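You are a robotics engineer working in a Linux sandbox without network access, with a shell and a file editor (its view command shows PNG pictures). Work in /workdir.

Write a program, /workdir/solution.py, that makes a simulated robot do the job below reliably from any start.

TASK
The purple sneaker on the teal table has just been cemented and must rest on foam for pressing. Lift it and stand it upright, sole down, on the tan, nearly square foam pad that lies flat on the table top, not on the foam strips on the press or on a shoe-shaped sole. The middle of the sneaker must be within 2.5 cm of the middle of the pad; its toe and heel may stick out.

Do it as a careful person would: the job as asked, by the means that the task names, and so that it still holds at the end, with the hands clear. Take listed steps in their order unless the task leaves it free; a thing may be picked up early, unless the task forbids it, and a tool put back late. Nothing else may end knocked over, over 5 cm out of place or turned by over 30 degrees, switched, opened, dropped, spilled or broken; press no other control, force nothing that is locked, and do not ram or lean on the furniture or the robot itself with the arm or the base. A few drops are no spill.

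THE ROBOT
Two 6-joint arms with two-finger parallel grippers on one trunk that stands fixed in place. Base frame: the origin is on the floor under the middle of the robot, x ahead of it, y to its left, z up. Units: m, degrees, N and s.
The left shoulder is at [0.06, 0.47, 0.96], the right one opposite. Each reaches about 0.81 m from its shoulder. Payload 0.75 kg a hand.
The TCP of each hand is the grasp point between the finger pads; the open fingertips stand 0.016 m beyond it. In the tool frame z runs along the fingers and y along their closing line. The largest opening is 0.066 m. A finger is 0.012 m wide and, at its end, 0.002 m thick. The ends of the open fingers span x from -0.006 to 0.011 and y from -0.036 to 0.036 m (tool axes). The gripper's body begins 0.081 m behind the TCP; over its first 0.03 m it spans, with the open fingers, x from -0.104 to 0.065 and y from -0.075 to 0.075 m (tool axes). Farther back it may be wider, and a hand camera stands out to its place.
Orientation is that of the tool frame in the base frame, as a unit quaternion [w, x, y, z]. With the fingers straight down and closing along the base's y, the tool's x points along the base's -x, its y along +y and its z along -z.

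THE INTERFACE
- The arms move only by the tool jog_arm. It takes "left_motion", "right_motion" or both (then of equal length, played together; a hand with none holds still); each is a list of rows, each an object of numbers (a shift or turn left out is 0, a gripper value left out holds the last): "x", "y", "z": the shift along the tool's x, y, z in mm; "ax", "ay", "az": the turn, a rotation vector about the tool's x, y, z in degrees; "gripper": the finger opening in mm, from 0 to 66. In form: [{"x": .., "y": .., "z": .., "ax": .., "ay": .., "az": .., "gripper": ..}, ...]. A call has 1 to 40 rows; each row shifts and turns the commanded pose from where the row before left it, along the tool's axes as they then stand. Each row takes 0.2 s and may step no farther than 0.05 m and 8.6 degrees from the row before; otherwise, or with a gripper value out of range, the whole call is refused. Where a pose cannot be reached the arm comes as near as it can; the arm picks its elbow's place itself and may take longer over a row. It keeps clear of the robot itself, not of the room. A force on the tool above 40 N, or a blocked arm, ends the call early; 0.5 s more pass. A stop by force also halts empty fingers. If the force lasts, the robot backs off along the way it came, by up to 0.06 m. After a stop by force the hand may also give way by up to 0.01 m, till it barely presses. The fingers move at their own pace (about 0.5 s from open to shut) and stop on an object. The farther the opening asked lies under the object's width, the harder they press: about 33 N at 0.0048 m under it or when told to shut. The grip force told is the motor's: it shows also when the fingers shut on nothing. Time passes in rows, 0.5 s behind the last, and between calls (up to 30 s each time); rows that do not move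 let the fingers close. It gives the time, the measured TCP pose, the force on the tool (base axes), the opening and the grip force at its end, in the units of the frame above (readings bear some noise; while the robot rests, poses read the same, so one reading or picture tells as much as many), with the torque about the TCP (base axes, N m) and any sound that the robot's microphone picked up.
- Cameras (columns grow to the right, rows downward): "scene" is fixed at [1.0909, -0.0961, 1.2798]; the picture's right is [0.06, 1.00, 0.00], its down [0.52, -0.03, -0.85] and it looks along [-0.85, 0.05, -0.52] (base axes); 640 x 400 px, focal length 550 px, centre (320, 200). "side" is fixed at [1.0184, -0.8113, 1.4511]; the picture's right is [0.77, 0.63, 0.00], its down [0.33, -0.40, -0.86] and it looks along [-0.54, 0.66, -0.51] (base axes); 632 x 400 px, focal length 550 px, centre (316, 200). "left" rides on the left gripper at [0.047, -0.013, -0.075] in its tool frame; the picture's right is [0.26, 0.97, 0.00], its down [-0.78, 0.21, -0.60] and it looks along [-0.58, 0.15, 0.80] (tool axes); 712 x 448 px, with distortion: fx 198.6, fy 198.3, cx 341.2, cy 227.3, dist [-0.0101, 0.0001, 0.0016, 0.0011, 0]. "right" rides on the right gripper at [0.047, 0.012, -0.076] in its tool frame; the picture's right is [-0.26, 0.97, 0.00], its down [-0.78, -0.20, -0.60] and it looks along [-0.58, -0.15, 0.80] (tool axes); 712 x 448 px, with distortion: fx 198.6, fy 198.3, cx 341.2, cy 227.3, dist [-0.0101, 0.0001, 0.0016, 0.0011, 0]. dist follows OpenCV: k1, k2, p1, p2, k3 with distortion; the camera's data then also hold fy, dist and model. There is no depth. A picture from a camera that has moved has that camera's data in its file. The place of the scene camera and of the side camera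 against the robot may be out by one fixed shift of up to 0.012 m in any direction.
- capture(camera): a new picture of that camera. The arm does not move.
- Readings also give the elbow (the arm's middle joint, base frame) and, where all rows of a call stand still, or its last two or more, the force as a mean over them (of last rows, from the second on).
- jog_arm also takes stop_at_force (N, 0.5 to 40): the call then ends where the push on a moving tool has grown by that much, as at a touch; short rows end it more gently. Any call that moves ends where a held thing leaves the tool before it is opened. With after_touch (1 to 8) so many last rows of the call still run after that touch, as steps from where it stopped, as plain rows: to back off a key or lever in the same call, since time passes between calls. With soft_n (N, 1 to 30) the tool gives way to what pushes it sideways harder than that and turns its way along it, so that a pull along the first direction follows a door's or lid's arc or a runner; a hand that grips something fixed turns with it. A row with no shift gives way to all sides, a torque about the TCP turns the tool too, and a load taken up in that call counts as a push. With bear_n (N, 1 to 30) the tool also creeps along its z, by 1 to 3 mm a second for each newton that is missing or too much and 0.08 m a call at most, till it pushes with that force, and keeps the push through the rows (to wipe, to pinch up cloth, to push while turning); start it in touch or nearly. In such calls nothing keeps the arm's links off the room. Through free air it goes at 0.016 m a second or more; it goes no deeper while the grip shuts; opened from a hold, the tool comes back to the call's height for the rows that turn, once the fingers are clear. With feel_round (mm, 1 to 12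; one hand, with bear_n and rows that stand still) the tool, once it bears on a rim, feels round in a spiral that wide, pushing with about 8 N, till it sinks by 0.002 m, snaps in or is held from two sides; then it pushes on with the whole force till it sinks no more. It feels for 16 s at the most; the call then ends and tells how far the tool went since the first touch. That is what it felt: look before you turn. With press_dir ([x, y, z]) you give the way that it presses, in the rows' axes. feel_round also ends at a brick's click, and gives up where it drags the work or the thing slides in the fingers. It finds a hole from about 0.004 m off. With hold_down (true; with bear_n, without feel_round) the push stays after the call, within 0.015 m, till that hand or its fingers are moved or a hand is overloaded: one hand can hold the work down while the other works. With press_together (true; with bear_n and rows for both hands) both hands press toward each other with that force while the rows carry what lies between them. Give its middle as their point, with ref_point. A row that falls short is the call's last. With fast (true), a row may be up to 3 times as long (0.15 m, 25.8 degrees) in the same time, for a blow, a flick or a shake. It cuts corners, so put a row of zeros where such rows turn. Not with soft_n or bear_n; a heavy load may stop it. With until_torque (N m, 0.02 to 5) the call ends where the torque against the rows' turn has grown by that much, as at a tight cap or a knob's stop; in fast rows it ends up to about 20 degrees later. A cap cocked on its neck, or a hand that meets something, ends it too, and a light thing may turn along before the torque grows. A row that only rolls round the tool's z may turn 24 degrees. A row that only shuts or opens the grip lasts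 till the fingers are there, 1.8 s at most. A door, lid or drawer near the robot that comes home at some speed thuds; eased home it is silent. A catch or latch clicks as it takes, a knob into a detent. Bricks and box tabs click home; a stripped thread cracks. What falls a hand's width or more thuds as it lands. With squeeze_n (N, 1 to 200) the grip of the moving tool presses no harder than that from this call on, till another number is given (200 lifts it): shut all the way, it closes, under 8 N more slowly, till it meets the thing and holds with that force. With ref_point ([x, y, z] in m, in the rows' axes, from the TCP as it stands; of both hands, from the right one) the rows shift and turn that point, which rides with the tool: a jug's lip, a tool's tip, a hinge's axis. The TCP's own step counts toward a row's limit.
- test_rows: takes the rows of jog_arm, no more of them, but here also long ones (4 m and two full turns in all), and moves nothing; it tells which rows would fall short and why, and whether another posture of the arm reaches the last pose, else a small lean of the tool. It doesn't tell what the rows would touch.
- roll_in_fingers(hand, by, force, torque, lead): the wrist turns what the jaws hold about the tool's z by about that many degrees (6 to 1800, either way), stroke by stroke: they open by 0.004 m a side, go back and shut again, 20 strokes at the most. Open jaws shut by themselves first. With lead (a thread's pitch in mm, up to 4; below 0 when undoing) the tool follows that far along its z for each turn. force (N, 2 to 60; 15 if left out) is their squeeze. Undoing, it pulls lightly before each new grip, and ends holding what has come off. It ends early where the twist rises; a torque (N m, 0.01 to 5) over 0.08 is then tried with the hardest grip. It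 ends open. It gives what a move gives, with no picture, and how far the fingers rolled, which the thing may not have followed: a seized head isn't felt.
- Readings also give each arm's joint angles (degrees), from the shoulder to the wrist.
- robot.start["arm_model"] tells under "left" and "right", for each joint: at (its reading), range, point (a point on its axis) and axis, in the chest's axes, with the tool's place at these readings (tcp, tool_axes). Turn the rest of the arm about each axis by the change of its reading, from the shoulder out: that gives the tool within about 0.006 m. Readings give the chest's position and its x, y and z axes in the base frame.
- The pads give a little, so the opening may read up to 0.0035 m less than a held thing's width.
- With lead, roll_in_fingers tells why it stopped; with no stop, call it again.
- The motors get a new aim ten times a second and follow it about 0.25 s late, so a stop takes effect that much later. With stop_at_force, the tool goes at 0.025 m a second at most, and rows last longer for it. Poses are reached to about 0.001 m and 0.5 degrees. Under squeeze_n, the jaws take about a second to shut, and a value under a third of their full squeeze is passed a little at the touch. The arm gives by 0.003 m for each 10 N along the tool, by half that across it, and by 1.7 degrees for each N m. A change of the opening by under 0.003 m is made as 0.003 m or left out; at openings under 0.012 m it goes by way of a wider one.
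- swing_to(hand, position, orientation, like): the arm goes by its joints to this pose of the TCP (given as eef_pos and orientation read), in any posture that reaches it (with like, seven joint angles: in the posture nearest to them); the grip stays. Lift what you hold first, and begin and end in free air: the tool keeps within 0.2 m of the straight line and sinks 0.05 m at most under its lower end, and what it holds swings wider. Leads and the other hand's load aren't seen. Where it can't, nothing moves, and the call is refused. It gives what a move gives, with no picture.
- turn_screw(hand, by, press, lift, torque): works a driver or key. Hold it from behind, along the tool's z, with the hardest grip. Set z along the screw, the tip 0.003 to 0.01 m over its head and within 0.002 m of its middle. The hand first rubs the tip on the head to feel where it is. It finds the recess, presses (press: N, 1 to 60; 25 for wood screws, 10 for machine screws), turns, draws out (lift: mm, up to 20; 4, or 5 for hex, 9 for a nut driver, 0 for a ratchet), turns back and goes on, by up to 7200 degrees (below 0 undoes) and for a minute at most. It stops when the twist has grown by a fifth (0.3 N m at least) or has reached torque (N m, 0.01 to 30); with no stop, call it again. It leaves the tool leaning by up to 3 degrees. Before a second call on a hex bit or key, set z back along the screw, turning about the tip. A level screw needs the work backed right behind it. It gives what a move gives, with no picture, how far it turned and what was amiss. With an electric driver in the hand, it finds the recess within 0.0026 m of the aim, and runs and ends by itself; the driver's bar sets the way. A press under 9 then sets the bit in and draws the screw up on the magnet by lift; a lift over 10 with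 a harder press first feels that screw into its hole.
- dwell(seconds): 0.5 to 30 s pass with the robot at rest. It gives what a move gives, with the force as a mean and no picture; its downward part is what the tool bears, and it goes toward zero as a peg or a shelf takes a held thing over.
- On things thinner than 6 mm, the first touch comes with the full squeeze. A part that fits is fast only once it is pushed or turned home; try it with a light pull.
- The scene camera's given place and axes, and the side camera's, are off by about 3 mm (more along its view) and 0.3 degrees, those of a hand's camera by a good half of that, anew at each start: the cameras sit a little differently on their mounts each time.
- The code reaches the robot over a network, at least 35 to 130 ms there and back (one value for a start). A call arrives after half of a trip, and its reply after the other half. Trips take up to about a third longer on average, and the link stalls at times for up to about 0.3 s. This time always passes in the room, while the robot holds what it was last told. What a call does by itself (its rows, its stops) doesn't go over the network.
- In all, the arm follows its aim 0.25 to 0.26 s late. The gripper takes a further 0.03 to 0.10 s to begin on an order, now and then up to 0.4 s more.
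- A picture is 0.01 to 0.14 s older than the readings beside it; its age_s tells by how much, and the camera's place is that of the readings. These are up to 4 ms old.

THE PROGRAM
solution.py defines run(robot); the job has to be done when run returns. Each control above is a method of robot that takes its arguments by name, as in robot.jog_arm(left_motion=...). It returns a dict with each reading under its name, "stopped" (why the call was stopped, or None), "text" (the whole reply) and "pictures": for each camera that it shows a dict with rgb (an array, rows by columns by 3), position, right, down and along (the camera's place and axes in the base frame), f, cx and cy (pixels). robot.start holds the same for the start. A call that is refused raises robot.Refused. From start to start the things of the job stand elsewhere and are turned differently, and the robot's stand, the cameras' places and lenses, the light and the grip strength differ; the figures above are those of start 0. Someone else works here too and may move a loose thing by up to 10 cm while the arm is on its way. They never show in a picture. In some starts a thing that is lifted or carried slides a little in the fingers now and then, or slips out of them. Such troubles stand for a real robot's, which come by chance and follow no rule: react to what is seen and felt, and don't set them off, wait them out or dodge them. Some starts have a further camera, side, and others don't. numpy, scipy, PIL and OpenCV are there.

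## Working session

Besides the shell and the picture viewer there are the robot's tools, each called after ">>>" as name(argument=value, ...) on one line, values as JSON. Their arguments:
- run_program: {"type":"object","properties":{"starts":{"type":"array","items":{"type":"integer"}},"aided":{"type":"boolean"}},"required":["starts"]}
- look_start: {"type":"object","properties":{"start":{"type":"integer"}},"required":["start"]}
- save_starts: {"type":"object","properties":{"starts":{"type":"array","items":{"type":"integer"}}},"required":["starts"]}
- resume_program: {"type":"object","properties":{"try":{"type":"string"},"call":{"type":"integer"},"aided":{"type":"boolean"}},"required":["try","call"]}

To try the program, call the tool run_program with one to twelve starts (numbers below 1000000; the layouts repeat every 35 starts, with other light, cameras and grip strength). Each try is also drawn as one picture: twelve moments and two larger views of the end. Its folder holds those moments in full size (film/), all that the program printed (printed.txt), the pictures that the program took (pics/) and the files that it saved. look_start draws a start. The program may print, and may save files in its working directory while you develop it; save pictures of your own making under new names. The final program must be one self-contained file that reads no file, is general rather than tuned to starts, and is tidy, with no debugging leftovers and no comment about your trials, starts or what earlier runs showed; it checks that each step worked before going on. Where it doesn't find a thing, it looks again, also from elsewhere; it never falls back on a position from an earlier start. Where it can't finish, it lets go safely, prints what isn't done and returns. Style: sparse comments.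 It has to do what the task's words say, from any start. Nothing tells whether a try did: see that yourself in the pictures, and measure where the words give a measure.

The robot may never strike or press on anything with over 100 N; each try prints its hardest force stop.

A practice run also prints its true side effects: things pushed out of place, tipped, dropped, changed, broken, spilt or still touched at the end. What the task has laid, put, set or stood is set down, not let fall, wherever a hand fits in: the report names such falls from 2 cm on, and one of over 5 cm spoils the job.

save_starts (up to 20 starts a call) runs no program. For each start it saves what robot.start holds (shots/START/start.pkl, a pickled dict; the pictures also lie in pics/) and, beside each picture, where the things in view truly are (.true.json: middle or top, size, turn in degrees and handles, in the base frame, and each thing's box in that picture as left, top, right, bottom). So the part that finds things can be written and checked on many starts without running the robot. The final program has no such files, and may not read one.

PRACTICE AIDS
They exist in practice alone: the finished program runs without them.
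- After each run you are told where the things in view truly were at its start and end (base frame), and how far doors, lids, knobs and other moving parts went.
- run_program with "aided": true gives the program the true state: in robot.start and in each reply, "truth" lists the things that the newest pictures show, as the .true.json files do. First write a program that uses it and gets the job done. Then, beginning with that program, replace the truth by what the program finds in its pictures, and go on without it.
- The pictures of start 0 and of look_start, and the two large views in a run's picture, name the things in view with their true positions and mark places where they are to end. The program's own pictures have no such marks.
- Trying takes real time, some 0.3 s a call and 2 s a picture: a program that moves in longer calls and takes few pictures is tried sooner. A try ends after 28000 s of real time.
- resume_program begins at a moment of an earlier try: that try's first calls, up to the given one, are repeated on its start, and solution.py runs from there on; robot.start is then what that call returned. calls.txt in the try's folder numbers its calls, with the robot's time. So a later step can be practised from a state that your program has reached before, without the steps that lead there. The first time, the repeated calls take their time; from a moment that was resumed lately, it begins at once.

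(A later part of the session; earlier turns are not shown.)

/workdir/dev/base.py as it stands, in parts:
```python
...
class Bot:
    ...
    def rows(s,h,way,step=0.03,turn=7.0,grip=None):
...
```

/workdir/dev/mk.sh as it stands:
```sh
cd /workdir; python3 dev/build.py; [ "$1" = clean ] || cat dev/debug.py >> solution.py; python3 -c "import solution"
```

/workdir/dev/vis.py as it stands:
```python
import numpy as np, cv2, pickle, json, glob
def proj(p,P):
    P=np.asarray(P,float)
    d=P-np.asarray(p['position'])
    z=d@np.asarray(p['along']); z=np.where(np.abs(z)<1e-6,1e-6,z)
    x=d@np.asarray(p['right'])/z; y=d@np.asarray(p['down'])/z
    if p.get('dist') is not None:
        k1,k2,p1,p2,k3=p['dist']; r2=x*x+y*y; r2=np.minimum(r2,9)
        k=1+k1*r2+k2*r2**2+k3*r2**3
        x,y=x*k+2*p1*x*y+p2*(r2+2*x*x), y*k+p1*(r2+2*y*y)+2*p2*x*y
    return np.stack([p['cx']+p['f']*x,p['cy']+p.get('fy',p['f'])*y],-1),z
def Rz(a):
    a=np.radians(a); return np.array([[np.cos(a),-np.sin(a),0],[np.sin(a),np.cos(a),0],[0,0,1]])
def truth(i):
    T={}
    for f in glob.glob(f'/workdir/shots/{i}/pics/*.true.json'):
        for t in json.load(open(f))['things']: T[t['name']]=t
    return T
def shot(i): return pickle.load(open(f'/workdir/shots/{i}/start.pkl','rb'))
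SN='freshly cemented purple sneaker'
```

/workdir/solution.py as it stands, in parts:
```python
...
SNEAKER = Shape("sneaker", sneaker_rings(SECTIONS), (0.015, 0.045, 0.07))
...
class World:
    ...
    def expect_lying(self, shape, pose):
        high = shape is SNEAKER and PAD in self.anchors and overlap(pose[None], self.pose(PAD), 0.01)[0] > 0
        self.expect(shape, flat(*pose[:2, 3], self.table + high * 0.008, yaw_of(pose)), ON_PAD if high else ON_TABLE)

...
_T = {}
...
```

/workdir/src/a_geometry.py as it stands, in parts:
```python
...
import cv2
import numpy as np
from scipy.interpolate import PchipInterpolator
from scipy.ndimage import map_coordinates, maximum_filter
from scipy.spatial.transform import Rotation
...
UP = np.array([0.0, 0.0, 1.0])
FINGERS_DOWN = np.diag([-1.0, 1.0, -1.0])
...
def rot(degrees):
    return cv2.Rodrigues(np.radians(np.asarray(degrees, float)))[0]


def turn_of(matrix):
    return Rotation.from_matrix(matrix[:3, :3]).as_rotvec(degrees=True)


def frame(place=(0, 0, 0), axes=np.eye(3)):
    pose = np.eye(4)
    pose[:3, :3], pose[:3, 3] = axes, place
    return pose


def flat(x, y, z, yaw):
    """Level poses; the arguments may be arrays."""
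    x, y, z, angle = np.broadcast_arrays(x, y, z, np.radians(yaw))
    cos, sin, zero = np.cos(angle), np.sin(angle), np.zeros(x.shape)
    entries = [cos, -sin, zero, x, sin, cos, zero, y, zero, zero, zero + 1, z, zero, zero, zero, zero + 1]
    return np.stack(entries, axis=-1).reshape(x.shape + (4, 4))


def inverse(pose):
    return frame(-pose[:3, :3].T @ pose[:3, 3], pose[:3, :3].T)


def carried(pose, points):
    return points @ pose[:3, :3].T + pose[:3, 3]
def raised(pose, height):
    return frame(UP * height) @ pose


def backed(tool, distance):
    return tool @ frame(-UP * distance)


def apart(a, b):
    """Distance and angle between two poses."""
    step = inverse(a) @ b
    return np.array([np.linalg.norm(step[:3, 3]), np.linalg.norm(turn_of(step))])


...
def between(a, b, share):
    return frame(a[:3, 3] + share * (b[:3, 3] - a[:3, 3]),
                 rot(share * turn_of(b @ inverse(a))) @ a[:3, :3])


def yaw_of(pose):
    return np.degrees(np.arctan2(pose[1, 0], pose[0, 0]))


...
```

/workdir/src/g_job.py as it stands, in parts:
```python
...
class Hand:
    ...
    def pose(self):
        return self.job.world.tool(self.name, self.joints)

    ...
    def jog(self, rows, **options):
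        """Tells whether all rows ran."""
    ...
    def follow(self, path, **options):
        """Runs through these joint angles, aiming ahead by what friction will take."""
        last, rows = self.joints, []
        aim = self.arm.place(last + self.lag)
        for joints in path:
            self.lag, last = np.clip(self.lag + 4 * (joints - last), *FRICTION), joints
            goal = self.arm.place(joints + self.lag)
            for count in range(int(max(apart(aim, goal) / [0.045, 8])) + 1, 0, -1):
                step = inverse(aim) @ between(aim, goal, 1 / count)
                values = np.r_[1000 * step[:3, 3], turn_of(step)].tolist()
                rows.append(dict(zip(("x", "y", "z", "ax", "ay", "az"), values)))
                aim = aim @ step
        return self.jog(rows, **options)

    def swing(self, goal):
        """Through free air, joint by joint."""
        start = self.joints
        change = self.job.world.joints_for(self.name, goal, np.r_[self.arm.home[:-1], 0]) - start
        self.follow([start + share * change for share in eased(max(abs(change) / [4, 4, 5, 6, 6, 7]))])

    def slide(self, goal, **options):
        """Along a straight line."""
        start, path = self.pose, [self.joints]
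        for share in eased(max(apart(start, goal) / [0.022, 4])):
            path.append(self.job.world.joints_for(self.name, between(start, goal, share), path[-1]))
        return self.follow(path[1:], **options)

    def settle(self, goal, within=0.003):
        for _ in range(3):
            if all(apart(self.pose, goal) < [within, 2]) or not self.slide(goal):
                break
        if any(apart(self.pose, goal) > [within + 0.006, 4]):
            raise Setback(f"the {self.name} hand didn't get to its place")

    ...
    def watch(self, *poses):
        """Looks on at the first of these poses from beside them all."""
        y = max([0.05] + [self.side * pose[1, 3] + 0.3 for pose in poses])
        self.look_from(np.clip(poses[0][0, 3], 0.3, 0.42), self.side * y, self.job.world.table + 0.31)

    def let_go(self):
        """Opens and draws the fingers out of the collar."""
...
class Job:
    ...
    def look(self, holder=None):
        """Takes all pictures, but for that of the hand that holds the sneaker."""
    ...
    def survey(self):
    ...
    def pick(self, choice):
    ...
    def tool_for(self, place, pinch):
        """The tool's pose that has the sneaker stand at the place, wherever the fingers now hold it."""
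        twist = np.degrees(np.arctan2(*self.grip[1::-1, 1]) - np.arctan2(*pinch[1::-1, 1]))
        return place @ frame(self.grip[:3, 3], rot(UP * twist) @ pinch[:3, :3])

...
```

```bash
cd /workdir && cat dev/sections1.txt && cat dev/pad1.txt && cat dev/build.py dev/crop.py && ls runs | tail -30 && tail -5 solution.py && grep -h TRIAL runs/009*/printed.txt runs/010*/printed.txt | cut -c1-220
```

```text
[-135, -127, 2, 95, 0, 6, 0, 4, 4, 2],
[-128, -122, 0, 97, 0, 21, 0, 14, 14, 12],
[-117, -113, 0, 95, -1, 33, 0, 26, 26, 23],
[-97, -95, 1, 84, 0, 39, -1, 36, 33, 31],
[-65, -65, 1, 76, -1, 40, -2, 37, 35, 34],
[-34, -35, 2, 86, -4, 39, -4, 36, 33, 32],
[-7, -8, 2, 96, -4, 41, -4, 35, 27, 19],
[17, 14, 2, 90, -2, 47, -2, 40, 26, 14],
[49, 42, 2, 70, 0, 52, 0, 39, 26, 11],
[74, 73, 2, 59, 1, 51, 2, 38, 24, 11],
[101, 102, 4, 51, 3, 42, 4, 31, 19, 9],
[121, 121, 7, 43, 5, 28, 5, 19, 12, 6],
[132, 130, 8, 35, 6, 14, 4, 9, 5, 3],
[135, 135, 8, 29, 6, 4, 3, 4, 1, 1],
(-89, 102), (-26, 104), (87, 100), (88, -92), (62, -101), (30, -104), (-89, -100)import glob,sys,os
def build(out='solution.py',parts=None):
    s=''.join(open(f).read() for f in sorted(glob.glob('/workdir/src/*.py')) if parts is None or os.path.basename(f)[0] in parts)
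    k='1' if os.path.exists('/workdir/dev/sections1.txt') else '0'
    s=s.replace('@SECTIONS@','\n'.join('    '+l for l in open(f'/workdir/dev/sections{k}.txt').read().strip().split('\n'))).replace('@PAD@',open(f'/workdir/dev/pad{k}.txt').read().strip())
    open(out,'w').write(s)
if __name__=='__main__': build(*sys.argv[1:])
import sys,pickle; sys.path.insert(0,'dev')
from vis import *
def crop(run,items,half=0.17,size=400,cols=4,out='dev/t.png'):
    st,L=pickle.load(open(f'runs/{run}/log.pkl','rb')); ims=[]
    for k,c in items:
        vs,held,T=L[k]; p=[v[1] for v in vs if v[0]==c]
        if not p: ims.append(np.zeros((size,size,3),np.uint8)); continue
        p=p[0]; u,z=proj(p,np.array(T['sneaker']['centre'])+[0,0,0.02]); r=half*p['f']/z
        M=np.array([[size/2/r,0,size/2-u[0]*size/2/r],[0,size/2/r,size/2-u[1]*size/2/r]])
        im=cv2.warpAffine(p['rgb'][:,:,::-1],M,(size,size),flags=cv2.INTER_CUBIC); im=(255*(im/255.)**0.65).astype(np.uint8)
        cv2.putText(im,f'{k} {c}',(4,16),0,.55,(0,255,255),2); ims.append(im)
    while len(ims)%cols: ims.append(np.zeros_like(ims[0]))
    cv2.imwrite(out,np.vstack([np.hstack(ims[k:k+cols]) for k in range(0,len(ims),cols)]))
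if __name__=='__main__':
    crop(sys.argv[1],[(int(a.split(':')[0]),a.split(':')[1]) for a in sys.argv[2:]])
003_start8
004_start8
005_start8
006_start12
007_start1
007_start34
008_start34
008_start8
009_start12
009_start8
010_start34
010_start8
    pass; home = job.world.pose(SNEAKER); home = flat(*home[:3, 3], yaw_of(home))
    job.hands['left'].watch(home)
    for t in TRIALS: trial(job, 'right', *t, home=home)
SQUEEZE=13
TRIALS=[(-.035,.03,.07,0),(-.04,.03,.064,0),(-.032,.03,.078,0),(-.04,.03,.07,0,180),(-.036,.03,.077,0,180),(-.045,.03,.06,0,180),(-.03,.03,.06,10),(-.03,.03,.07,10),(-.025,.03,.06,20),(-.032,.03,.055,20),(-.02,.03,.06,30),(-.042,.03,.072,-10,180),(-.035,-.033,.07,0),(-.04,-.033,.07,0,180),(-.03,-.033,.062,10),(-.025,-.033,.06,20)]
TRIAL x -0.045 y 0.03 z 0.055 pitch 0 turned 0 lifted  grip [-57.4  24.3  49.2] toe down 0.5 roll -2.7 true tilt 5 rise 0.063 of 0.063 w 0.0045 32.9 log 3
TRIAL x -0.045 y 0.03 z 0.055 pitch 0 turned 0 carried grip [-58.7  23.   50.6] toe down 2.1 roll -3.9 true tilt 5 rise 0.057 of 0.064 w 0.0045 33.1 log 4
TRIAL x -0.035 y 0.03 z 0.055 pitch 0 turned 0 lifted  grip [-48.9  26.1  39.9] toe down 1.1 roll -2.7 true tilt 2 rise 0.06 of 0.059 w 0.0045 33.2 log 7
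TRIAL x -0.035 y 0.03 z 0.055 pitch 0 turned 0 carried grip [-49.2  26.5  40.9] toe down 2.5 roll -2.6 true tilt 2 rise 0.06 of 0.062 w 0.0045 32.8 log 8
TRIAL x -0.027 y 0.028 z 0.06 pitch 0 turned 0 the fingers met something on their way into the collar
TRIAL x -0.035 y 0.03 z 0.042 pitch 0 turned 0 lifted  grip [-50.6  24.2  65.6] toe down 11.0 roll -3.8 true tilt 11 rise 0.019 of 0.056 w 0.0061 33.0 log 13
TRIAL x -0.035 y 0.03 z 0.042 pitch 0 turned 0 carried grip [-60.   19.6  80.1] toe down 4.8 roll -11.5 true tilt 9 rise 0.007 of 0.058 w 0.0038 33.2 log 14
TRIAL x -0.025 y 0.03 z 0.05 pitch 20 turned 0 lifted  grip [-33.4  28.5  29.2] toe down 1.2 roll -7.1 true tilt 9 rise 0.061 of 0.056 w 0.009 32.9 log 17
TRIAL x -0.025 y 0.03 z 0.05 pitch 20 turned 0 carried grip [-37.1  31.3  28. ] toe down 11.6 roll -5.8 true tilt 12 rise 0.062 of 0.06 w 0.0067 32.8 log 18
TRIAL x -0.035 y 0.03 z 0.05 pitch 10 turned 0 lifted  grip [-42.5  28.2  60.5] toe down 17.2 roll 0.2 true tilt 16 rise 0.027 of 0.056 w 0.0064 32.5 log 21
TRIAL x -0.035 y 0.03 z 0.05 pitch 10 turned 0 carried grip [-42.1  29.3  60.9] toe down 19.8 roll -1.1 true tilt 18 rise 0.03 of 0.06 w 0.0058 33.4 log 22
TRIAL x -0.04 y 0.03 z 0.05 pitch -10 turned 0 the fingers met something on their way into the collar
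TRIAL x -0.045 y 0.03 z 0.045 pitch -20 turned 0 the fingers met something on their way into the collar
TRIAL x -0.035 y -0.035 z 0.055 pitch 0 turned 0 the fingers met something on their way into the collar
TRIAL x -0.035 y -0.035 z 0.042 pitch 0 turned 0 lifted  grip [-53.6 -45.1  40.1] toe down 7.5 roll -13.9 true tilt 18 rise 0.033 of 0.056 w 0.0042 33.1 log 31
TRIAL x -0.035 y -0.035 z 0.042 pitch 0 turned 0 carried grip [-51.2 -43.5  52. ] toe down 14.2 roll -14.5 true tilt 21 rise 0.035 of 0.064 w 0.0045 32.9 log 32
TRIAL x -0.025 y -0.035 z 0.05 pitch 20 turned 0 lifted  grip [-54.8 -45.3  61. ] toe down 8.1 roll -2.9 true tilt 1 rise -0.001 of 0.06 w 0.0077 17.4 log 35
TRIAL x -0.025 y -0.035 z 0.05 pitch 20 turned 0 carried grip [-55.8 -51.5  55.1] toe down 2.1 roll -3.3 true tilt 0 rise 0.0 of 0.061 w 0.0 25.5 log 36
TRIAL x -0.035 y 0.03 z 0.07 pitch 0 turned 0 lifted  grip [-15.4  23.   51.4] toe down -2.3 roll -10.5 true tilt 8 rise 0.062 of 0.056 w 0.0061 32.7 log 39
TRIAL x -0.035 y 0.03 z 0.07 pitch 0 turned 0 carried grip [-24.5  48.5  33.4] toe down -4.1 roll -24.8 true tilt 9 rise 0.066 of 0.061 w 0.0058 33.0 log 40
TRIAL x -0.124 y 0 z 0.06 pitch 0 turned 90 lifted  grip [-114.5    5.3   36.4] toe down -0.5 roll -13.9 true tilt 9 rise 0.078 of 0.058 w 0.015 32.6 log 43
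TRIAL x -0.124 y 0 z 0.06 pitch 0 turned 90 carried grip [-116.4    9.    33.8] toe down -1.4 roll -13.8 true tilt 10 rise 0.082 of 0.061 w 0.015 33.2 log 44
TRIAL x -0.045 y 0.03 z 0.055 pitch 0 turned 0 lifted  grip [-51.6  20.6  39.9] toe down 0.6 roll -1.5 true tilt 4 rise 0.062 of 0.058 w 0.0051 32.8 log 47
TRIAL x -0.045 y 0.03 z 0.055 pitch 0 turned 0 carried grip [-51.9  21.6  40.2] toe down 5.0 roll -1.4 true tilt 6 rise 0.062 of 0.062 w 0.0051 32.6 log 48
TRIAL x -0.045 y 0.03 z 0.055 pitch 0 turned 0 lifted  grip [-46.9  22.2  53.5] toe down 5.4 roll 0.8 true tilt 6 rise 0.056 of 0.058 w 0.0054 20.5 log 3
TRIAL x -0.045 y 0.03 z 0.055 pitch 0 turned 0 carried grip [-47.   22.2  54.2] toe down 5.5 roll -0.9 true tilt 7 rise 0.059 of 0.061 w 0.0053 21.3 log 4
TRIAL x -0.035 y 0.03 z 0.055 pitch 0 turned 0 lifted  grip [-42.   21.6  52.4] toe down 3.4 roll 1.1 true tilt 5 rise 0.058 of 0.058 w 0.005 20.2 log 7
TRIAL x -0.035 y 0.03 z 0.055 pitch 0 turned 0 carried grip [-43.4  22.   51.1] toe down 10.5 roll 1.0 true tilt 11 rise 0.057 of 0.062 w 0.005 21.3 log 8
TRIAL x -0.027 y 0.028 z 0.06 pitch 0 turned 0 lifted  grip [-37.9  17.8  62.9] toe down -1.4 roll -11.8 true tilt 7 rise 0.061 of 0.055 w 0.0056 21.7 log 11
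TRIAL x -0.027 y 0.028 z 0.06 pitch 0 turned 0 carried grip [-38.2  14.7  65.1] toe down -2.3 roll -14.7 true tilt 8 rise 0.07 of 0.063 w 0.0056 20.4 log 12
TRIAL x -0.035 y 0.03 z 0.042 pitch 0 turned 0 lifted  grip [-46.4  22.6  40.5] toe down 2.7 roll -0.7 true tilt 4 rise 0.059 of 0.058 w 0.0038 21.1 log 15
TRIAL x -0.035 y 0.03 z 0.042 pitch 0 turned 0 carried grip [-46.7  24.3  39. ] toe down 9.1 roll 2.6 true tilt 9 rise 0.057 of 0.061 w 0.0038 21.1 log 16
TRIAL x -0.025 y 0.03 z 0.05 pitch 20 turned 0 lifted  grip [-25.1  15.4  53.1] toe down -1.1 roll -13.5 true tilt 6 rise 0.06 of 0.055 w 0.0118 20.6 log 19
TRIAL x -0.025 y 0.03 z 0.05 pitch 20 turned 0 carried grip [-24.8  13.5  54.5] toe down -1.5 roll -16.4 true tilt 7 rise 0.066 of 0.06 w 0.0117 21.4 log 20
TRIAL x -0.035 y 0.03 z 0.05 pitch 10 turned 0 lifted  grip [-33.8  20.1  53.6] toe down -0.7 roll -4.7 true tilt 5 rise 0.059 of 0.054 w 0.0045 20.5 log 23
TRIAL x -0.035 y 0.03 z 0.05 pitch 10 turned 0 carried grip [-34.1  16.6  57.6] toe down -1.5 roll -11.6 true tilt 6 rise 0.066 of 0.06 w 0.0045 20.9 log 24
TRIAL x -0.04 y 0.03 z 0.05 pitch -10 turned 0 lifted  grip [-52.7  23.1  49.9] toe down 6.5 roll 1.7 true tilt 7 rise 0.053 of 0.055 w 0.0051 20.9 log 27
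TRIAL x -0.04 y 0.03 z 0.05 pitch -10 turned 0 carried grip [-55.5  25.5  48. ] toe down 22.6 roll 4.4 true tilt 23 rise 0.043 of 0.061 w 0.0051 21.3 log 28
TRIAL x -0.045 y 0.03 z 0.045 pitch -20 turned 0 the fingers met something on their way into the collar
TRIAL x -0.035 y -0.035 z 0.055 pitch 0 turned 0 lifted  grip [-39.9 -33.6  57.6] toe down 6.2 roll 9.0 true tilt 8 rise 0.056 of 0.055 w 0.0048 21.1 log 33
TRIAL x -0.035 y -0.035 z 0.055 pitch 0 turned 0 carried grip [-40.1 -33.7  58.2] toe down 6.2 roll 7.8 true tilt 7 rise 0.065 of 0.065 w 0.0046 21.0 log 34
TRIAL x -0.035 y -0.035 z 0.042 pitch 0 turned 0 lifted  grip [-50.5 -33.6  23.6] toe down 3.4 roll -4.0 true tilt 7 rise 0.061 of 0.056 w 0.0032 21.5 log 37
TRIAL x -0.035 y -0.035 z 0.042 pitch 0 turned 0 carried grip [-50.6 -34.1  30.8] toe down 7.5 roll -2.3 true tilt 7 rise 0.059 of 0.062 w 0.0034 20.6 log 38
TRIAL x -0.025 y -0.035 z 0.05 pitch 20 turned 0 lifted  grip [-26.6 -45.8  48.9] toe down -0.6 roll -2.8 true tilt 10 rise 0.061 of 0.055 w 0.0109 21.8 log 41
TRIAL x -0.025 y -0.035 z 0.05 pitch 20 turned 0 carried grip [-25.4 -42.4  42.3] toe down -3.4 roll -7.3 true tilt 9 rise 0.067 of 0.062 w 0.0107 21.0 log 42
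TRIAL x -0.035 y 0.03 z 0.07 pitch 0 turned 0 lifted  grip [-36.8  17.1  69.1] toe down -0.6 roll -10.9 true tilt 7 rise 0.063 of 0.058 w 0.0062 20.7 log 45
TRIAL x -0.035 y 0.03 z 0.07 pitch 0 turned 0 carried grip [-36.8  17.2  69.2] toe down -0.8 roll -11.0 true tilt 7 rise 0.069 of 0.063 w 0.0062 20.2 log 46
TRIAL x -0.124 y 0 z 0.06 pitch 0 turned 90 lifted  grip [-122.1   -0.2   62.9] toe down -11.1 roll -1.0 true tilt 11 rise 0.08 of 0.06 w 0.0146 21.3 log 49
TRIAL x -0.124 y 0 z 0.06 pitch 0 turned 90 carried grip [-106.5   -3.1   68.9] toe down -16.9 roll -1.3 true tilt 14 rise 0.088 of 0.061 w 0.0114 21.3 log 50
TRIAL x -0.045 y 0.03 z 0.055 pitch 0 turned 0 lifted  grip [-46.9  22.4  51.4] toe down 4.0 roll -0.0 true tilt 5 rise 0.055 of 0.057 w 0.0053 21.0 log 53
TRIAL x -0.045 y 0.03 z 0.055 pitch 0 turned 0 carried grip [-47.1  21.4  52.8] toe down 4.9 roll -1.4 true tilt 6 rise 0.061 of 0.063 w 0.0053 21.0 log 54
TRIAL force 25.5
TRIAL x -0.035 y 0.03 z 0.07 pitch 0 turned 0 lifted  grip [-40.   30.   68.3] toe down 17.2 roll 0.6 true tilt 17 rise 0.048 of 0.06 w 0.0069 11.3 log 3
TRIAL x -0.035 y 0.03 z 0.07 pitch 0 turned 0 carried grip [-40.   28.9  68.2] toe down 17.8 roll 1.0 true tilt 18 rise 0.048 of 0.06 w 0.0069 11.6 log 4
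TRIAL x -0.04 y 0.03 z 0.064 pitch 0 turned 0 lifted  grip [-44.5  28.5  61.9] toe down 21.2 roll 4.1 true tilt 21 rise 0.045 of 0.062 w 0.006 13.2 log 7
TRIAL x -0.04 y 0.03 z 0.064 pitch 0 turned 0 carried grip [-44.3  28.3  62.4] toe down 21.4 roll 2.9 true tilt 21 rise 0.045 of 0.061 w 0.0064 14.0 log 8
TRIAL x -0.032 y 0.03 z 0.078 pitch 0 turned 0 the fingers missed the collar
    for t in TRIALS: trial(job, 'right', *t, home=home)
TRIAL force 16.4
TRIAL x -0.035 y 0.03 z 0.07 pitch 0 turned 0 lifted  grip [-38.   28.6  63.9] toe down 11.7 roll 10.5 true tilt 16 rise 0.048 of 0.058 w 0.0062 20.9 log 3
TRIAL x -0.035 y 0.03 z 0.07 pitch 0 turned 0 carried grip [-42.   27.2  63.7] toe down 24.6 roll 3.1 true tilt 24 rise 0.046 of 0.06 w 0.0062 20.6 log 4
TRIAL x -0.04 y 0.03 z 0.064 pitch 0 turned 0 lifted  grip [-38.8  25.9  66. ] toe down -0.5 roll -4.2 true tilt 3 rise 0.06 of 0.058 w 0.0058 21.6 log 7
TRIAL x -0.04 y 0.03 z 0.064 pitch 0 turned 0 carried grip [ 17.3  24.9 122.2] toe down -0.5 roll 0.7 true tilt 0 rise 0.0 of 0.062 w 0.0 16.2 log 8
TRIAL x -0.032 y 0.03 z 0.078 pitch 0 turned 0 lifted  grip [-30.   27.2  77.7] toe down -0.6 roll -5.6 true tilt 9 rise 0.065 of 0.059 w 0.0067 21.7 log 11
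TRIAL x -0.032 y 0.03 z 0.078 pitch 0 turned 0 carried grip [-30.8  24.2  77.8] toe down -0.6 roll -6.9 true tilt 10 rise 0.068 of 0.062 w 0.0067 20.9 log 12
    for t in TRIALS: trial(job, 'right', *t, home=home)
```

View /workdir/start0/pics/000_scene.png

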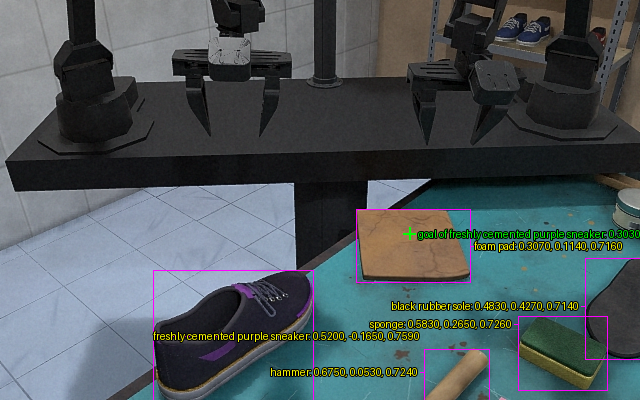

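```bash
cd /workdir && ls shots/8/* && python3 -c "
import json,glob
f=glob.glob('shots/8/**/*scene*.true.json',recursive=True)[0]
d=json.load(open(f)); 
for e in (d.get('things',d) if isinstance(d,dict) else d): print(e)
" ; ls runs/010_start8; ls runs/010_start8/pics | head -30
```

```text
shots/8/start.pkl

shots/8/pics:
000_left.json
000_left.png
000_left.true.json
000_right.json
000_right.png
000_right.true.json
000_scene.json
000_scene.png
000_scene.true.json
000_side.json
000_side.png
000_side.true.json
{'name': 'freshly cemented purple sneaker', 'centre': [0.381, -0.152, 0.759], 'size': [0.269, 0.101, 0.098], 'yaw': 90.0, 'tilt': 0, 'foot_top_z': [0.71, 0.808], 'box': [131, 289, 323, 384]}
{'name': 'foam pad', 'centre': [0.346, 0.228, 0.716], 'size': [0.178, 0.207, 0.012], 'yaw': 34.0, 'tilt': 0, 'foot_top_z': [0.71, 0.722], 'box': [380, 205, 529, 325]}
{'name': 'sponge', 'centre': [0.6, 0.025, 0.726], 'corners': [[0.555, 0.055, 0.739], [0.555, -0.005, 0.713], [0.645, -0.005, 0.713], [0.645, 0.055, 0.713]], 'top_z': 0.742, 'box': [397, 394, 423, 400]}
{'name': 'black rubber sole', 'centre': [0.644, 0.21, 0.714], 'size': [0.266, 0.1, 0.008], 'yaw': -90.0, 'tilt': 0, 'foot_top_z': [0.71, 0.718], 'box': [534, 381, 640, 400]}
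{'name': 'hammer', 'centre': [0.515, -0.19, 0.724], 'size': [0.279, 0.095, 0.028], 'yaw': -92.0, 'tilt': 0, 'foot_top_z': [0.71, 0.738], 'handles': [[0.518, -0.127, 0.721]], 'box': [299, 391, 333, 400]}
{'name': 'tin lid', 'centre': [0.58, 0.45, 0.76], 'size': [0.089, 0.087, 0.011], 'yaw': -100.0, 'tilt': 0, 'foot_top_z': [0.754, 0.765]}
{'name': 'index card', 'centre': [0.608, -0.15, 0.711], 'size': [0.127, 0.076, 0.002], 'yaw': -90.0, 'tilt': 0, 'foot_top_z': [0.71, 0.712]}
{'name': 'cement tin', 'centre': [0.58, 0.45, 0.736], 'size': [0.08, 0.08, 0.052], 'yaw': -100.0, 'tilt': 0, 'foot_top_z': [0.71, 0.762]}
{'name': 'rubber stamp', 'centre': [0.605, -0.285, 0.749], 'size': [0.062, 0.032, 0.078], 'yaw': -180.0, 'tilt': 0, 'foot_top_z': [0.71, 0.788], 'handles': [[0.605, -0.285, 0.771]]}
{'name': 'brown soleless shoe', 'centre': [0.751, 0.22, 0.75], 'size': [0.261, 0.096, 0.079], 'yaw': -89.0, 'tilt': 0, 'foot_top_z': [0.71, 0.789]}
calls.txt
film
film.png
log.pkl
pics
printed.txt
solution.py
000_left.json
000_left.png
000_right.json
000_right.png
000_scene.json
000_scene.png
000_side.json
000_side.png
004_scene.json
004_scene.png
005_right.json
005_right.png
006_left.json
006_left.png
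007_side.json
007_side.png
012_scene.json
012_scene.png
013_right.json
013_right.png
014_left.json
014_left.png
015_side.json
015_side.png
019_scene.json
019_scene.png
020_right.json
020_right.png
021_left.json
021_left.png
```

```bash
cd /workdir && export OMP_NUM_THREADS=1 OPENBLAS_NUM_THREADS=1 && python3 dev/crop.py 009_start8 1:right 2:right 2:left 2:scene 3:left 3:scene 19:left 19:scene
```

```text
(no output)
```

View /workdir/dev/t.png

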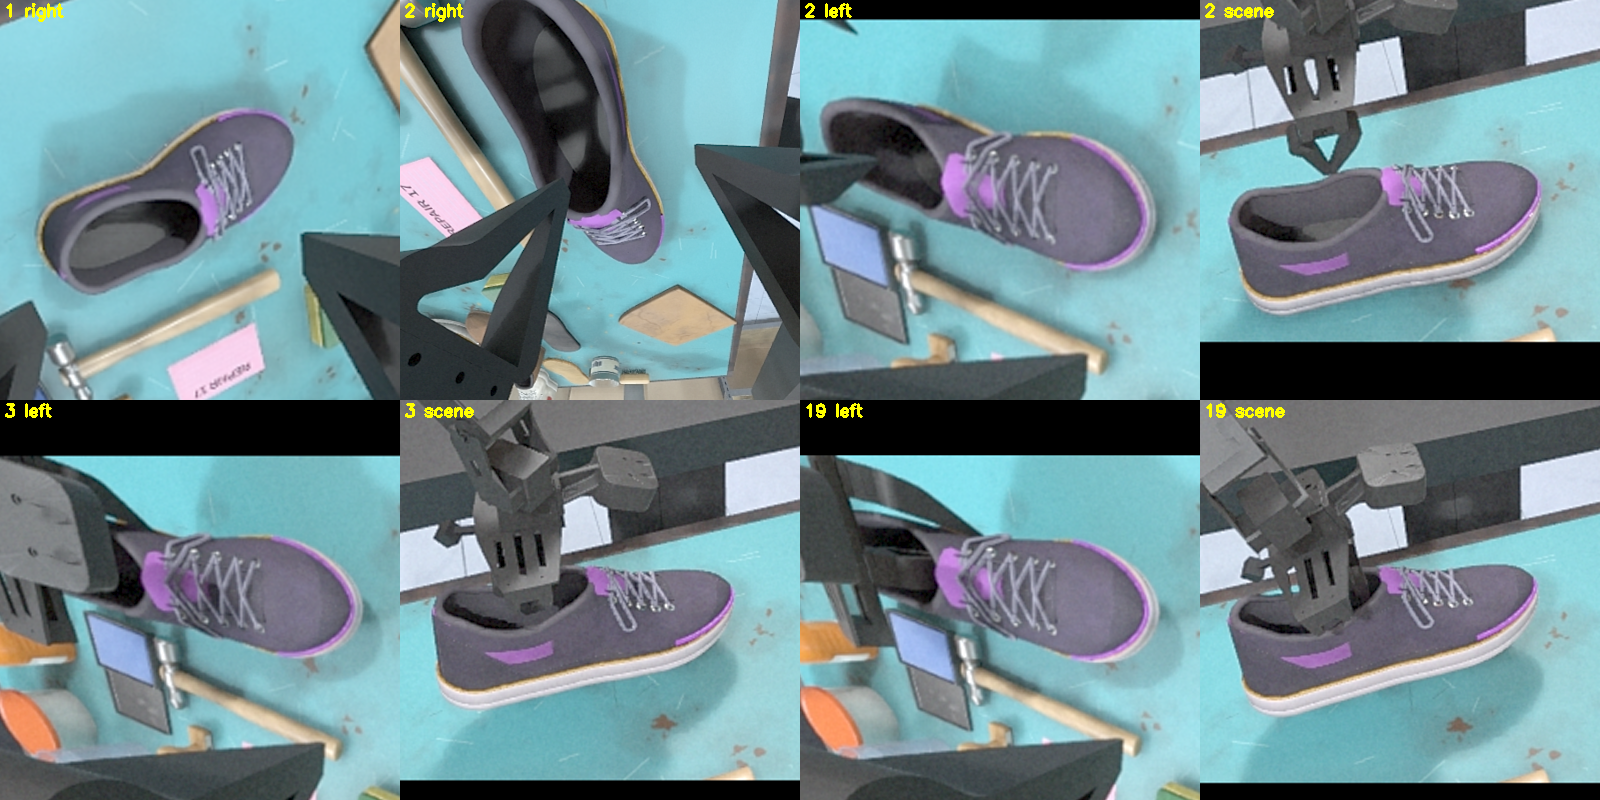

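```bash
cd /workdir && export OMP_NUM_THREADS=1 OPENBLAS_NUM_THREADS=1 && python3 - <<'E'
import re
p='src/g_job.py'; s=open(p).read()
old=s[s.index("            for count in range(int(max(apart(aim, goal)"):s.index("        return self.jog(rows, **options)")]
new='''            shares = np.linspace(0, 1, int(max(apart(aim, goal) / [0.045, 8])) + 2)
            poses = [between(aim, goal, share) for share in shares]
            for step in (inverse(a) @ b for a, b in zip(poses, poses[1:])):
                values = np.r_[1000 * step[:3, 3], turn_of(step)].tolist()
                rows.append(dict(zip(("x", "y", "z", "ax", "ay", "az"), values)))
            aim = goal
'''
s=s.replace(old,new); open(p,'w').write(s)
p='src/a_geometry.py'; s=open(p).read()
s=s.replace('''def inverse(pose):
    return frame(-pose[:3, :3].T @ pose[:3, 3], pose[:3, :3].T)


''','').replace("import numpy as np\n","import numpy as np\nfrom numpy.linalg import inv as inverse\n")
open(p,'w').write(s)
E
cat > dev/exp1.py <<'E'


def trial(job, name, x, y, z, pitch, turned=0, opening=40, home=None):
    global OPENING
    OPENING = opening
    hand = job.hands[name]
    axes = rot((0, -pitch, 0)) @ rot(UP * turned) @ FINGERS_DOWN
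    grip = frame((x, y, z), axes); job.pinches = [(name, grip, 0)]
    job.look(); sn = job.world.pose(SNEAKER)
    hand.swing(backed(sn @ grip, 0.12)); hand.settle(backed(sn @ grip, 0.075), 0.008); job.look()
    tag = f'TRIAL x {x} y {y} z {z} pitch {pitch} turned {turned}'
    try: job.pick(0)
    except Setback as e:
        print(tag, e, (inverse(job.world.pose(SNEAKER)) @ hand.pose)[:3, 3] * 1000); hand.let_go(); return
    def state(k):
        job.look(hand)
        p = job.world.pose(SNEAKER); r = job.readings
        print(tag, k, 'grip', job.grip[:3, 3] * 1000, 'toe down %.1f roll %.1f' % (-np.degrees(np.arcsin(p[2, 0])), np.degrees(np.arcsin(p[2, 1]))), 'true tilt', _T[SNEAKER]['tilt'], 'rise', round(_T[SNEAKER]['centre'][2] - 0.759, 3), 'of', round(hand.pose[2, 3] - start[2, 3], 3), 'w', r[name + '_gripper_width'], r[name + '_grasp_force'], 'log', len(_LOG) - 1)
    start = hand.pose; up = raised(start, 0.06)
    hand.slide(up); state('lifted ')
    for d in (-0.06, 0.06, -0.06, 0): hand.slide(frame((0, d, 0)) @ up)
    job.robot.dwell(seconds=5); state('carried')
    if hand.holding:
        tool = job.tool_for(home, grip); hand.slide(raised(tool, 0.05)); hand.slide(raised(tool, -0.002))
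    hand.let_go(); job.world.expect_lying(SNEAKER, home)

Hand.holding = property(lambda s: 0.002 < s.job.readings[s.name + "_gripper_width"] < 0.0645 and s.job.readings[s.name + "_grasp_force"] > 5)

def _run(robot):
    job = Job(robot); job.survey(); job.hands['right'].grip(0); weak = job.readings['right_grasp_force']; job.hands['right'].grip(66); print('TRIAL force', weak)
    if weak > 20 and SQUEEZE: job.hands['right'].jog([{'gripper': 66}], squeeze_n=SQUEEZE)
    home = job.world.pose(SNEAKER); home = flat(*home[:3, 3], yaw_of(home))
    job.hands['left'].watch(home)
    for t in TRIALS: trial(job, 'right', *t, home=home)
E
bash dev/mk.sh && cat dev/exp1.py >> solution.py && cat >> solution.py <<'E'
SQUEEZE=0
TRIALS=[(-.01,-.004,.092,0,0,66),(-.01,-.004,.085,0,0,66),(0,-.004,.085,0,0,66),(-.02,-.004,.088,0,0,66),(.008,-.003,.08,0,0,66),(-.012,-.004,.088,30,90,56),(-.005,-.004,.08,35,90,66),(-.015,-.004,.09,0,90,66),
(-.04,.03,.07,0,180),(-.03,.03,.06,10),(-.025,.03,.06,20),(-.02,.03,.06,30),(-.03,-.033,.062,10),(-.025,-.033,.06,20)]
E
python3 -c "import solution"
```

```text
(no output)
```

>>> run_program(starts=[8], aided=true)

```text
start 8: the program crashed; ended at 185 s after 147 calls; force stops 0; side effects: none; picture: runs/011_start8/film.png
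truly, at the start (base frame, m): freshly cemented purple sneaker middle [0.381, -0.152, 0.759], turned 90.0 degrees; foam pad middle [0.346, 0.228, 0.716], turned 34.0 degrees; sponge middle [0.6, 0.025, 0.726]; black rubber sole middle [0.644, 0.21, 0.714], turned -90.0 degrees; hammer middle [0.515, -0.19, 0.724], turned -92.0 degrees; tin lid middle [0.58, 0.45, 0.76], turned -100.0 degrees; index card middle [0.608, -0.15, 0.711], turned -90.0 degrees; cement tin middle [0.58, 0.45, 0.736], turned -100.0 degrees; rubber stamp middle [0.605, -0.285, 0.749], turned -180.0 degrees; brown soleless shoe middle [0.751, 0.22, 0.75], turned -89.0 degrees
truly, at the end (base frame, m): freshly cemented purple sneaker middle [0.285, -0.214, 0.759], turned 91.0 degrees; foam pad middle [0.346, 0.228, 0.716], turned 34.0 degrees; hammer middle [0.515, -0.19, 0.724], turned -92.0 degrees; ink pad middle [0.54, -0.405, 0.718], turned -90.0 degrees; rubber stamp middle [0.605, -0.285, 0.749], turned -180.0 degrees; small spray bottle trigger middle [0.525, -0.521, 0.89], turned to -0.0 degrees (shut 0.0, open 20.0); index card middle [0.608, -0.15, 0.711], turned -90.0 degrees; sponge middle [0.6, 0.025, 0.726]; small spray bottle middle [0.535, -0.55, 0.822], turned -70.0 degrees; black rubber sole middle [0.644, 0.21, 0.714], turned -90.0 degrees; plastic cup middle [0.685, -0.435, 0.77], turned 90.0 degrees; tin lid middle [0.58, 0.45, 0.76], turned -100.0 degrees
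truly, parts that move: small spray bottle trigger turns from 0 (shut) to 20 (open) degrees: -0 at the start, -0 to -0 on the way, -0 at the end
 1.0, 'side': 0.6} u 0 [3.2 3.7 2.6] 
LOOK held [True, True] | pad [347.4 228.6 709.4] yaw 33.6 tilt 0.7 ERR [ 1.4  0.6 -0.6] -0.4 truetilt 0 | sneaker [ 285.1 -215.9  710.8] yaw 90.7 tilt 0.9 ERR [-0.6 -2.3  0.8] -0.3 truetilt 0
TRIAL x 0.008 y -0.003 z 0.08 pitch 0 turned 0 carried grip [ 15.7  -6.1 141. ] toe down -0.5 roll -0.8 true tilt 0 rise 0.0 of 0.06 w 0.0 16.6 log 18
  t170.1 right rows 5   F [-1.5, -0.1, -9.4] w 0.0 f 16.5  
     slide to [ 289. -201.  910.] err [-0.5  0.1 -0.4] 0.2deg
  t171.3 right rows 1  grip 66 F [4.2, 4.5, -4.1] w 0.0659 f 0.1  
     fuse pad True {'scene': 0.95, 'right': 0.98, 'left': 0.93, 'side': 0.87} u 1 [2.3 3.5 2.2 1.7] 
     fuse sneaker True {'scene': 0.6, 'right': 0.98, 'left': 1.0, 'side': 0.61} u 3 [4.1 4.6 3.9 3. ] RESET
LOOK [True, True] | pad [347.1 228.5 709.2] yaw 33.5 tilt 0.7 ERR [ 1.1  0.5 -0.8] -0.5 truetilt 0 | sneaker [ 284.1 -217.2  709.5] yaw 90.8 tilt 0.2 ERR [-1.1 -3.3 -0.5] -0.2 truetilt 0
  t180.1 right rows 31   F [11.6, 2.8, -3.6] w 0.0659 f 0.1  
     swing to [ 288. -289.  901.] err [-0.8  0.4  1.2] 13.4deg
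  t181.0 right rows 6   F [11.2, 2.7, -3.4] w 0.0659 f 0.1  ['right hand out of reach, approached as far as the arm can: row 1 (row 1: joint 6 at its end (1 is at the shoulder); short by 0.014 m and 2.0 degrees)']
     slide to [ 288. -267.  862.] err [ -0.6 -22.1  40.2] 13.4deg
  t182.8 right rows 6   F [1.3, -0.6, 7.1] w 0.0659 f 0.0  
     slide to [ 288. -267.  862.] err [2.7 0.8 9.1] 17.4deg
  t185.0 right rows 7   F [1.7, 0.9, 7.1] w 0.0659 f 0.2  
     slide to [ 288. -267.  862.] err [0.1 1.4 1.2] 18.6deg
Traceback (most recent call last):
  File "solution.py", line 964, in run
    try: _run(_Spy(robot))
         ~~~~^^^^^^^^^^^^^
  File "solution.py", line 999, in _run
    for t in TRIALS: trial(job, 'right', *t, home=home)
                     ~~~~~^^^^^^^^^^^^^^^^^^^^^^^^^^^^^
  File "solution.py", line 975, in trial
    hand.swing(backed(sn @ grip, 0.12)); hand.settle(backed(sn @ grip, 0.075), 0.008); job.look()
                                         ~~~~~~~~~~~^^^^^^^^^^^^^^^^^^^^^^^^^^^^^^^^^
  File "solution.py", line 711, in settle
    raise Setback(f"the {self.name} hand didn't get to its place")
<run_path>.Setback: the right hand didn't get to its place
```

```bash
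cd /workdir && grep -h -E "TRIAL|grip 0" runs/011*/printed.txt | cut -c1-220; sed -n 1,45p runs/011_start8/printed.txt | cut -c1-230
```

```text
  t11.5 right rows 1  grip 0 F [12.0, 6.2, 4.1] w 0.0 f 16.4  
TRIAL force 16.4
  t32.8 right rows 1  grip 0 F [-4.7, -6.0, 2.6] w 0.0 f 16.1  
TRIAL x -0.01 y -0.004 z 0.092 pitch 0 turned 0 the fingers missed the collar [-10.5  -3.7  90.8]
  t50.5 right rows 1  grip 0 F [2.2, 2.8, 9.4] w 0.0606 f 19.6  
TRIAL x -0.01 y -0.004 z 0.085 pitch 0 turned 0 lifted  grip [  2.5  -6.4 145.3] toe down -0.7 roll -0.2 true tilt 0 rise 0.0 of 0.063 w 0.0 15.8 log 5
TRIAL x -0.01 y -0.004 z 0.085 pitch 0 turned 0 carried grip [  1.4  -7.1 139.6] toe down -0.6 roll -0.4 true tilt 0 rise 0.0 of 0.057 w 0.0 15.1 log 6
  t84.0 right rows 1  grip 0 F [3.8, 3.3, 7.3] w 0.0581 f 17.6  
TRIAL x 0 y -0.004 z 0.085 pitch 0 turned 0 lifted  grip [  7.8  -3.7 142. ] toe down -0.6 roll -0.0 true tilt 0 rise 0.0 of 0.059 w 0.0 15.1 log 9
TRIAL x 0 y -0.004 z 0.085 pitch 0 turned 0 carried grip [  8.3  -5.3 142.4] toe down -0.6 roll 0.1 true tilt 0 rise 0.0 of 0.06 w 0.0 14.6 log 10
  t117.7 right rows 1  grip 0 F [1.7, 1.5, -0.8] w 0.0606 f 19.2  
TRIAL x -0.02 y -0.004 z 0.088 pitch 0 turned 0 lifted  grip [ -7.7  -4.6 145.7] toe down -0.7 roll 0.1 true tilt 0 rise 0.0 of 0.057 w 0.0 13.1 log 13
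TRIAL x -0.02 y -0.004 z 0.088 pitch 0 turned 0 carried grip [-12.2  -5.1 148.4] toe down -0.7 roll 0.0 true tilt 0 rise 0.0 of 0.059 w 0.0 13.3 log 14
  t150.6 right rows 1  grip 0 F [-1.4, 1.6, 9.1] w 0.0611 f 17.1  
TRIAL x 0.008 y -0.003 z 0.08 pitch 0 turned 0 lifted  grip [ 15.6  -6.1 138.1] toe down -0.5 roll -0.7 true tilt 0 rise 0.0 of 0.058 w 0.0 16.4 log 17
TRIAL x 0.008 y -0.003 z 0.08 pitch 0 turned 0 carried grip [ 15.7  -6.1 141. ] toe down -0.5 roll -0.8 true tilt 0 rise 0.0 of 0.06 w 0.0 16.6 log 18
    for t in TRIALS: trial(job, 'right', *t, home=home)
  t3.2 right rows 13   F [12.9, 7.5, 6.0] w 0.0659 f 0.1  
     swing to [ 330. -270. 1040.] err [-0.6 -1.5  1.2] 0.6deg
  t6.2 left rows 12   F [12.2, -6.8, 5.0] w 0.0659 f 0.1  
     swing to [ 330.  270. 1040.] err [-1.  -0.3  2.7] 0.9deg
     fuse pad True {'scene': 0.94, 'right': 0.95, 'left': 0.87, 'side': 0.78} u 5 [2.3 1.6 2.3 1.3] RESET
     fuse sneaker True {'scene': 0.92, 'right': 0.97, 'left': 0.98, 'side': 0.95} u 6 [4.5 6.5 7.7 3.9] RESET
LOOK [True, True] | pad [347.5 229.7 712.7] yaw 33.6 tilt 0.4 ERR [1.5 1.8 2.7] -0.4 truetilt 0 | sneaker [ 382.5 -152.   713.1] yaw 90.2 tilt 0.1 ERR [ 1.5 -0.1  3.1] 0.2 truetilt 0
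  t11.5 right rows 1  grip 0 F [12.0, 6.2, 4.1] w 0.0 f 16.4  
  t12.7 right rows 1  grip 66 F [12.2, 7.7, 5.5] w 0.0659 f 0.1  
TRIAL force 16.4
  t15.2 left rows 9   F [-11.6, 10.6, -3.8] w 0.0659 f 0.0  
     swing to [ 382.  148. 1023.] err [ 0.3 -0.8 -3.5] 0.4deg
     fuse pad True {'scene': 0.95, 'right': 1.0, 'left': 0.9, 'side': 0.83} u 3 [2.1 3.  2.6 1.8] 
     fuse sneaker True {'scene': 0.91, 'right': 0.96, 'left': 0.98, 'side': 0.94} u 2 [3.7 7.  9.4 4. ] 
LOOK [True, True] | pad [346.4 228.5 712.4] yaw 33.6 tilt 0.6 ERR [0.4 0.5 2.4] -0.4 truetilt 0 | sneaker [ 381.7 -152.6  712.8] yaw 90.2 tilt 0.2 ERR [ 0.8 -0.8  2.8] 0.2 truetilt 0
  t22.3 right rows 22   F [-10.4, -10.5, -0.7] w 0.0659 f 0.0  
     swing to [ 386. -163.  925.] err [ 0.6  0.7 -1.6] 0.8deg
  t23.7 right rows 4   F [2.4, 2.8, 5.8] w 0.0659 f 0.1  
     slide to [ 386. -163.  880.] err [-2.2 -1.3 -2. ] 0.7deg
     fuse pad True {'scene': 0.95, 'right': 0.95, 'left': 0.95, 'side': 0.84} u 5 [2.3 4.8 2.7 1.9] 
     fuse sneaker True {'scene': 0.93, 'right': 0.98, 'left': 0.98, 'side': 0.92} u 5 [4.  6.4 9.4 4.7] 
LOOK [True, True] | pad [345.6 228.  711.6] yaw 33.6 tilt 0.8 ERR [-0.4  0.1  1.6] -0.4 truetilt 0 | sneaker [ 380.7 -153.3  712.3] yaw 90.1 tilt 0.3 ERR [-0.1 -1.5  2.3] 0.1 truetilt 0
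  t26.6 right rows 1  grip 66 F [1.3, 2.6, 6.4] w 0.0659 f 0.0  
  t27.6 right rows 1   F [2.3, 2.4, 5.8] w 0.0659 f 0.1  
     slide to [ 385. -164.  874.] err [-0.3 -0.4 -0.1] 0.3deg
  t28.4 right rows 1   F [1.9, 2.6, 5.9] w 0.0659 f 0.0  
     slide to [ 385. -164.  866.] err [ 0.4  0.3 -0.1] 0.0deg
  t31.6 right rows 5 {'stop_at_force': 15}  F [3.5, 2.4, 6.2] w 0.0659 f 0.1  
     slide to [ 385. -164.  804.] err [ 0.7 -0.4  1.1] 0.5deg
  t32.8 right rows 1  grip 0 F [-4.7, -6.0, 2.6] w 0.0 f 16.1  
  t34.1 right rows 1  grip 66 F [-1.7, -0.8, 3.9] w 0.0659 f 0.1  
TRIAL x -0.01 y -0.004 z 0.092 pitch 0 turned 0 the fingers missed the collar [-10.5  -3.7  90.8]
  t36.3 right rows 8   F [-1.4, -0.2, -9.0] w 0.0659 f 0.0  
     slide to [ 385. -164.  912.] err [0.4 0.3 2.4] 0.1deg
  t37.1 right rows 1  grip 66 F [-1.0, -0.2, -9.2] w 0.0659 f 0.1  
     fuse pad True {'scene': 0.95, 'right': 0.96, 'left': 0.93, 'side': 0.87} u 1 [2.  3.5 2.5 2.7] 
     fuse sneaker True {'scene': 0.62, 'left': 1.0, 'side': 0.65} u 1 [2.6 3.7 2.9] RESET
LOOK [True, True] | pad [345.8 228.5 711.6] yaw 33.6 tilt 0.7 ERR [-0.2  0.6  1.6] -0.4 truetilt 0 | sneaker [ 294.4 -181.6  712.5] yaw 91.5 tilt 0.2 ERR [-0.6 -1.7  2.5] -0.5 truetilt 0
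  t41.0 right rows 7   F [9.9, 13.0, -0.6] w 0.0659 f 0.0  
     swing to [ 299. -192.  918.] err [-0.3  0.2  1.5] 0.4deg
  t42.5 right rows 4   F [1.3, 2.1, 6.4] w 0.0659 f 0.2  
     slide to [ 299. -192.  873.] err [-0.4  0.3 -0.7] 0.3deg
     fuse pad True {'scene': 0.94, 'right': 0.98, 'left': 0.92, 'side': 0.87} u 2 [1.8 4.1 2.3 2.5] 
     fuse sneaker True {'scene': 0.64, 'right': 0.95, 'left': 1.0, 'side': 0.65} u 4 [4.2 5.2 4.5 3.4] 
LOOK [True, True] | pad [346.5 228.2 710.7] yaw 33.6 tilt 0.8 ERR [0.5 0.3 0.7] -0.4 truetilt 0 | sneaker [ 294.8 -182.7  711.2] yaw 91.6 tilt 0.1 ERR [-0.2 -2.8  1.2] -0.4 truetilt 0
```

```bash
cd /workdir && export OMP_NUM_THREADS=1 OPENBLAS_NUM_THREADS=1 && python3 - <<'E'
p='dev/exp1.py'; s=open(p).read()
s=s.replace("    for t in TRIALS: trial(job, 'right', *t, home=home)","""    for t in TRIALS:
        try: trial(job, 'right', *t, home=home)
        except Setback as e: print('TRIAL', t, e); job.hands['right'].let_go()""")
open(p,'w').write(s)
E
bash dev/mk.sh && cat dev/exp1.py >> solution.py && cat >> solution.py <<'E'
SQUEEZE=0
TRIALS=[(-.04,.03,.07,0,180),(-.03,.03,.06,10),(-.025,.03,.06,20),(-.02,.03,.06,30),(-.03,-.033,.062,10),(-.025,-.033,.06,20),(-.03,.028,.05,10),(-.03,.028,.05,15,180),
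(-.012,-.004,.088,30,-90,56),(-.005,-.004,.08,35,-90,66),(-.005,-.004,.085,0,-90,66),(0.0,-.004,.08,15,-90,66)]
E
python3 -c "import solution"
```

```text
(no output)
```

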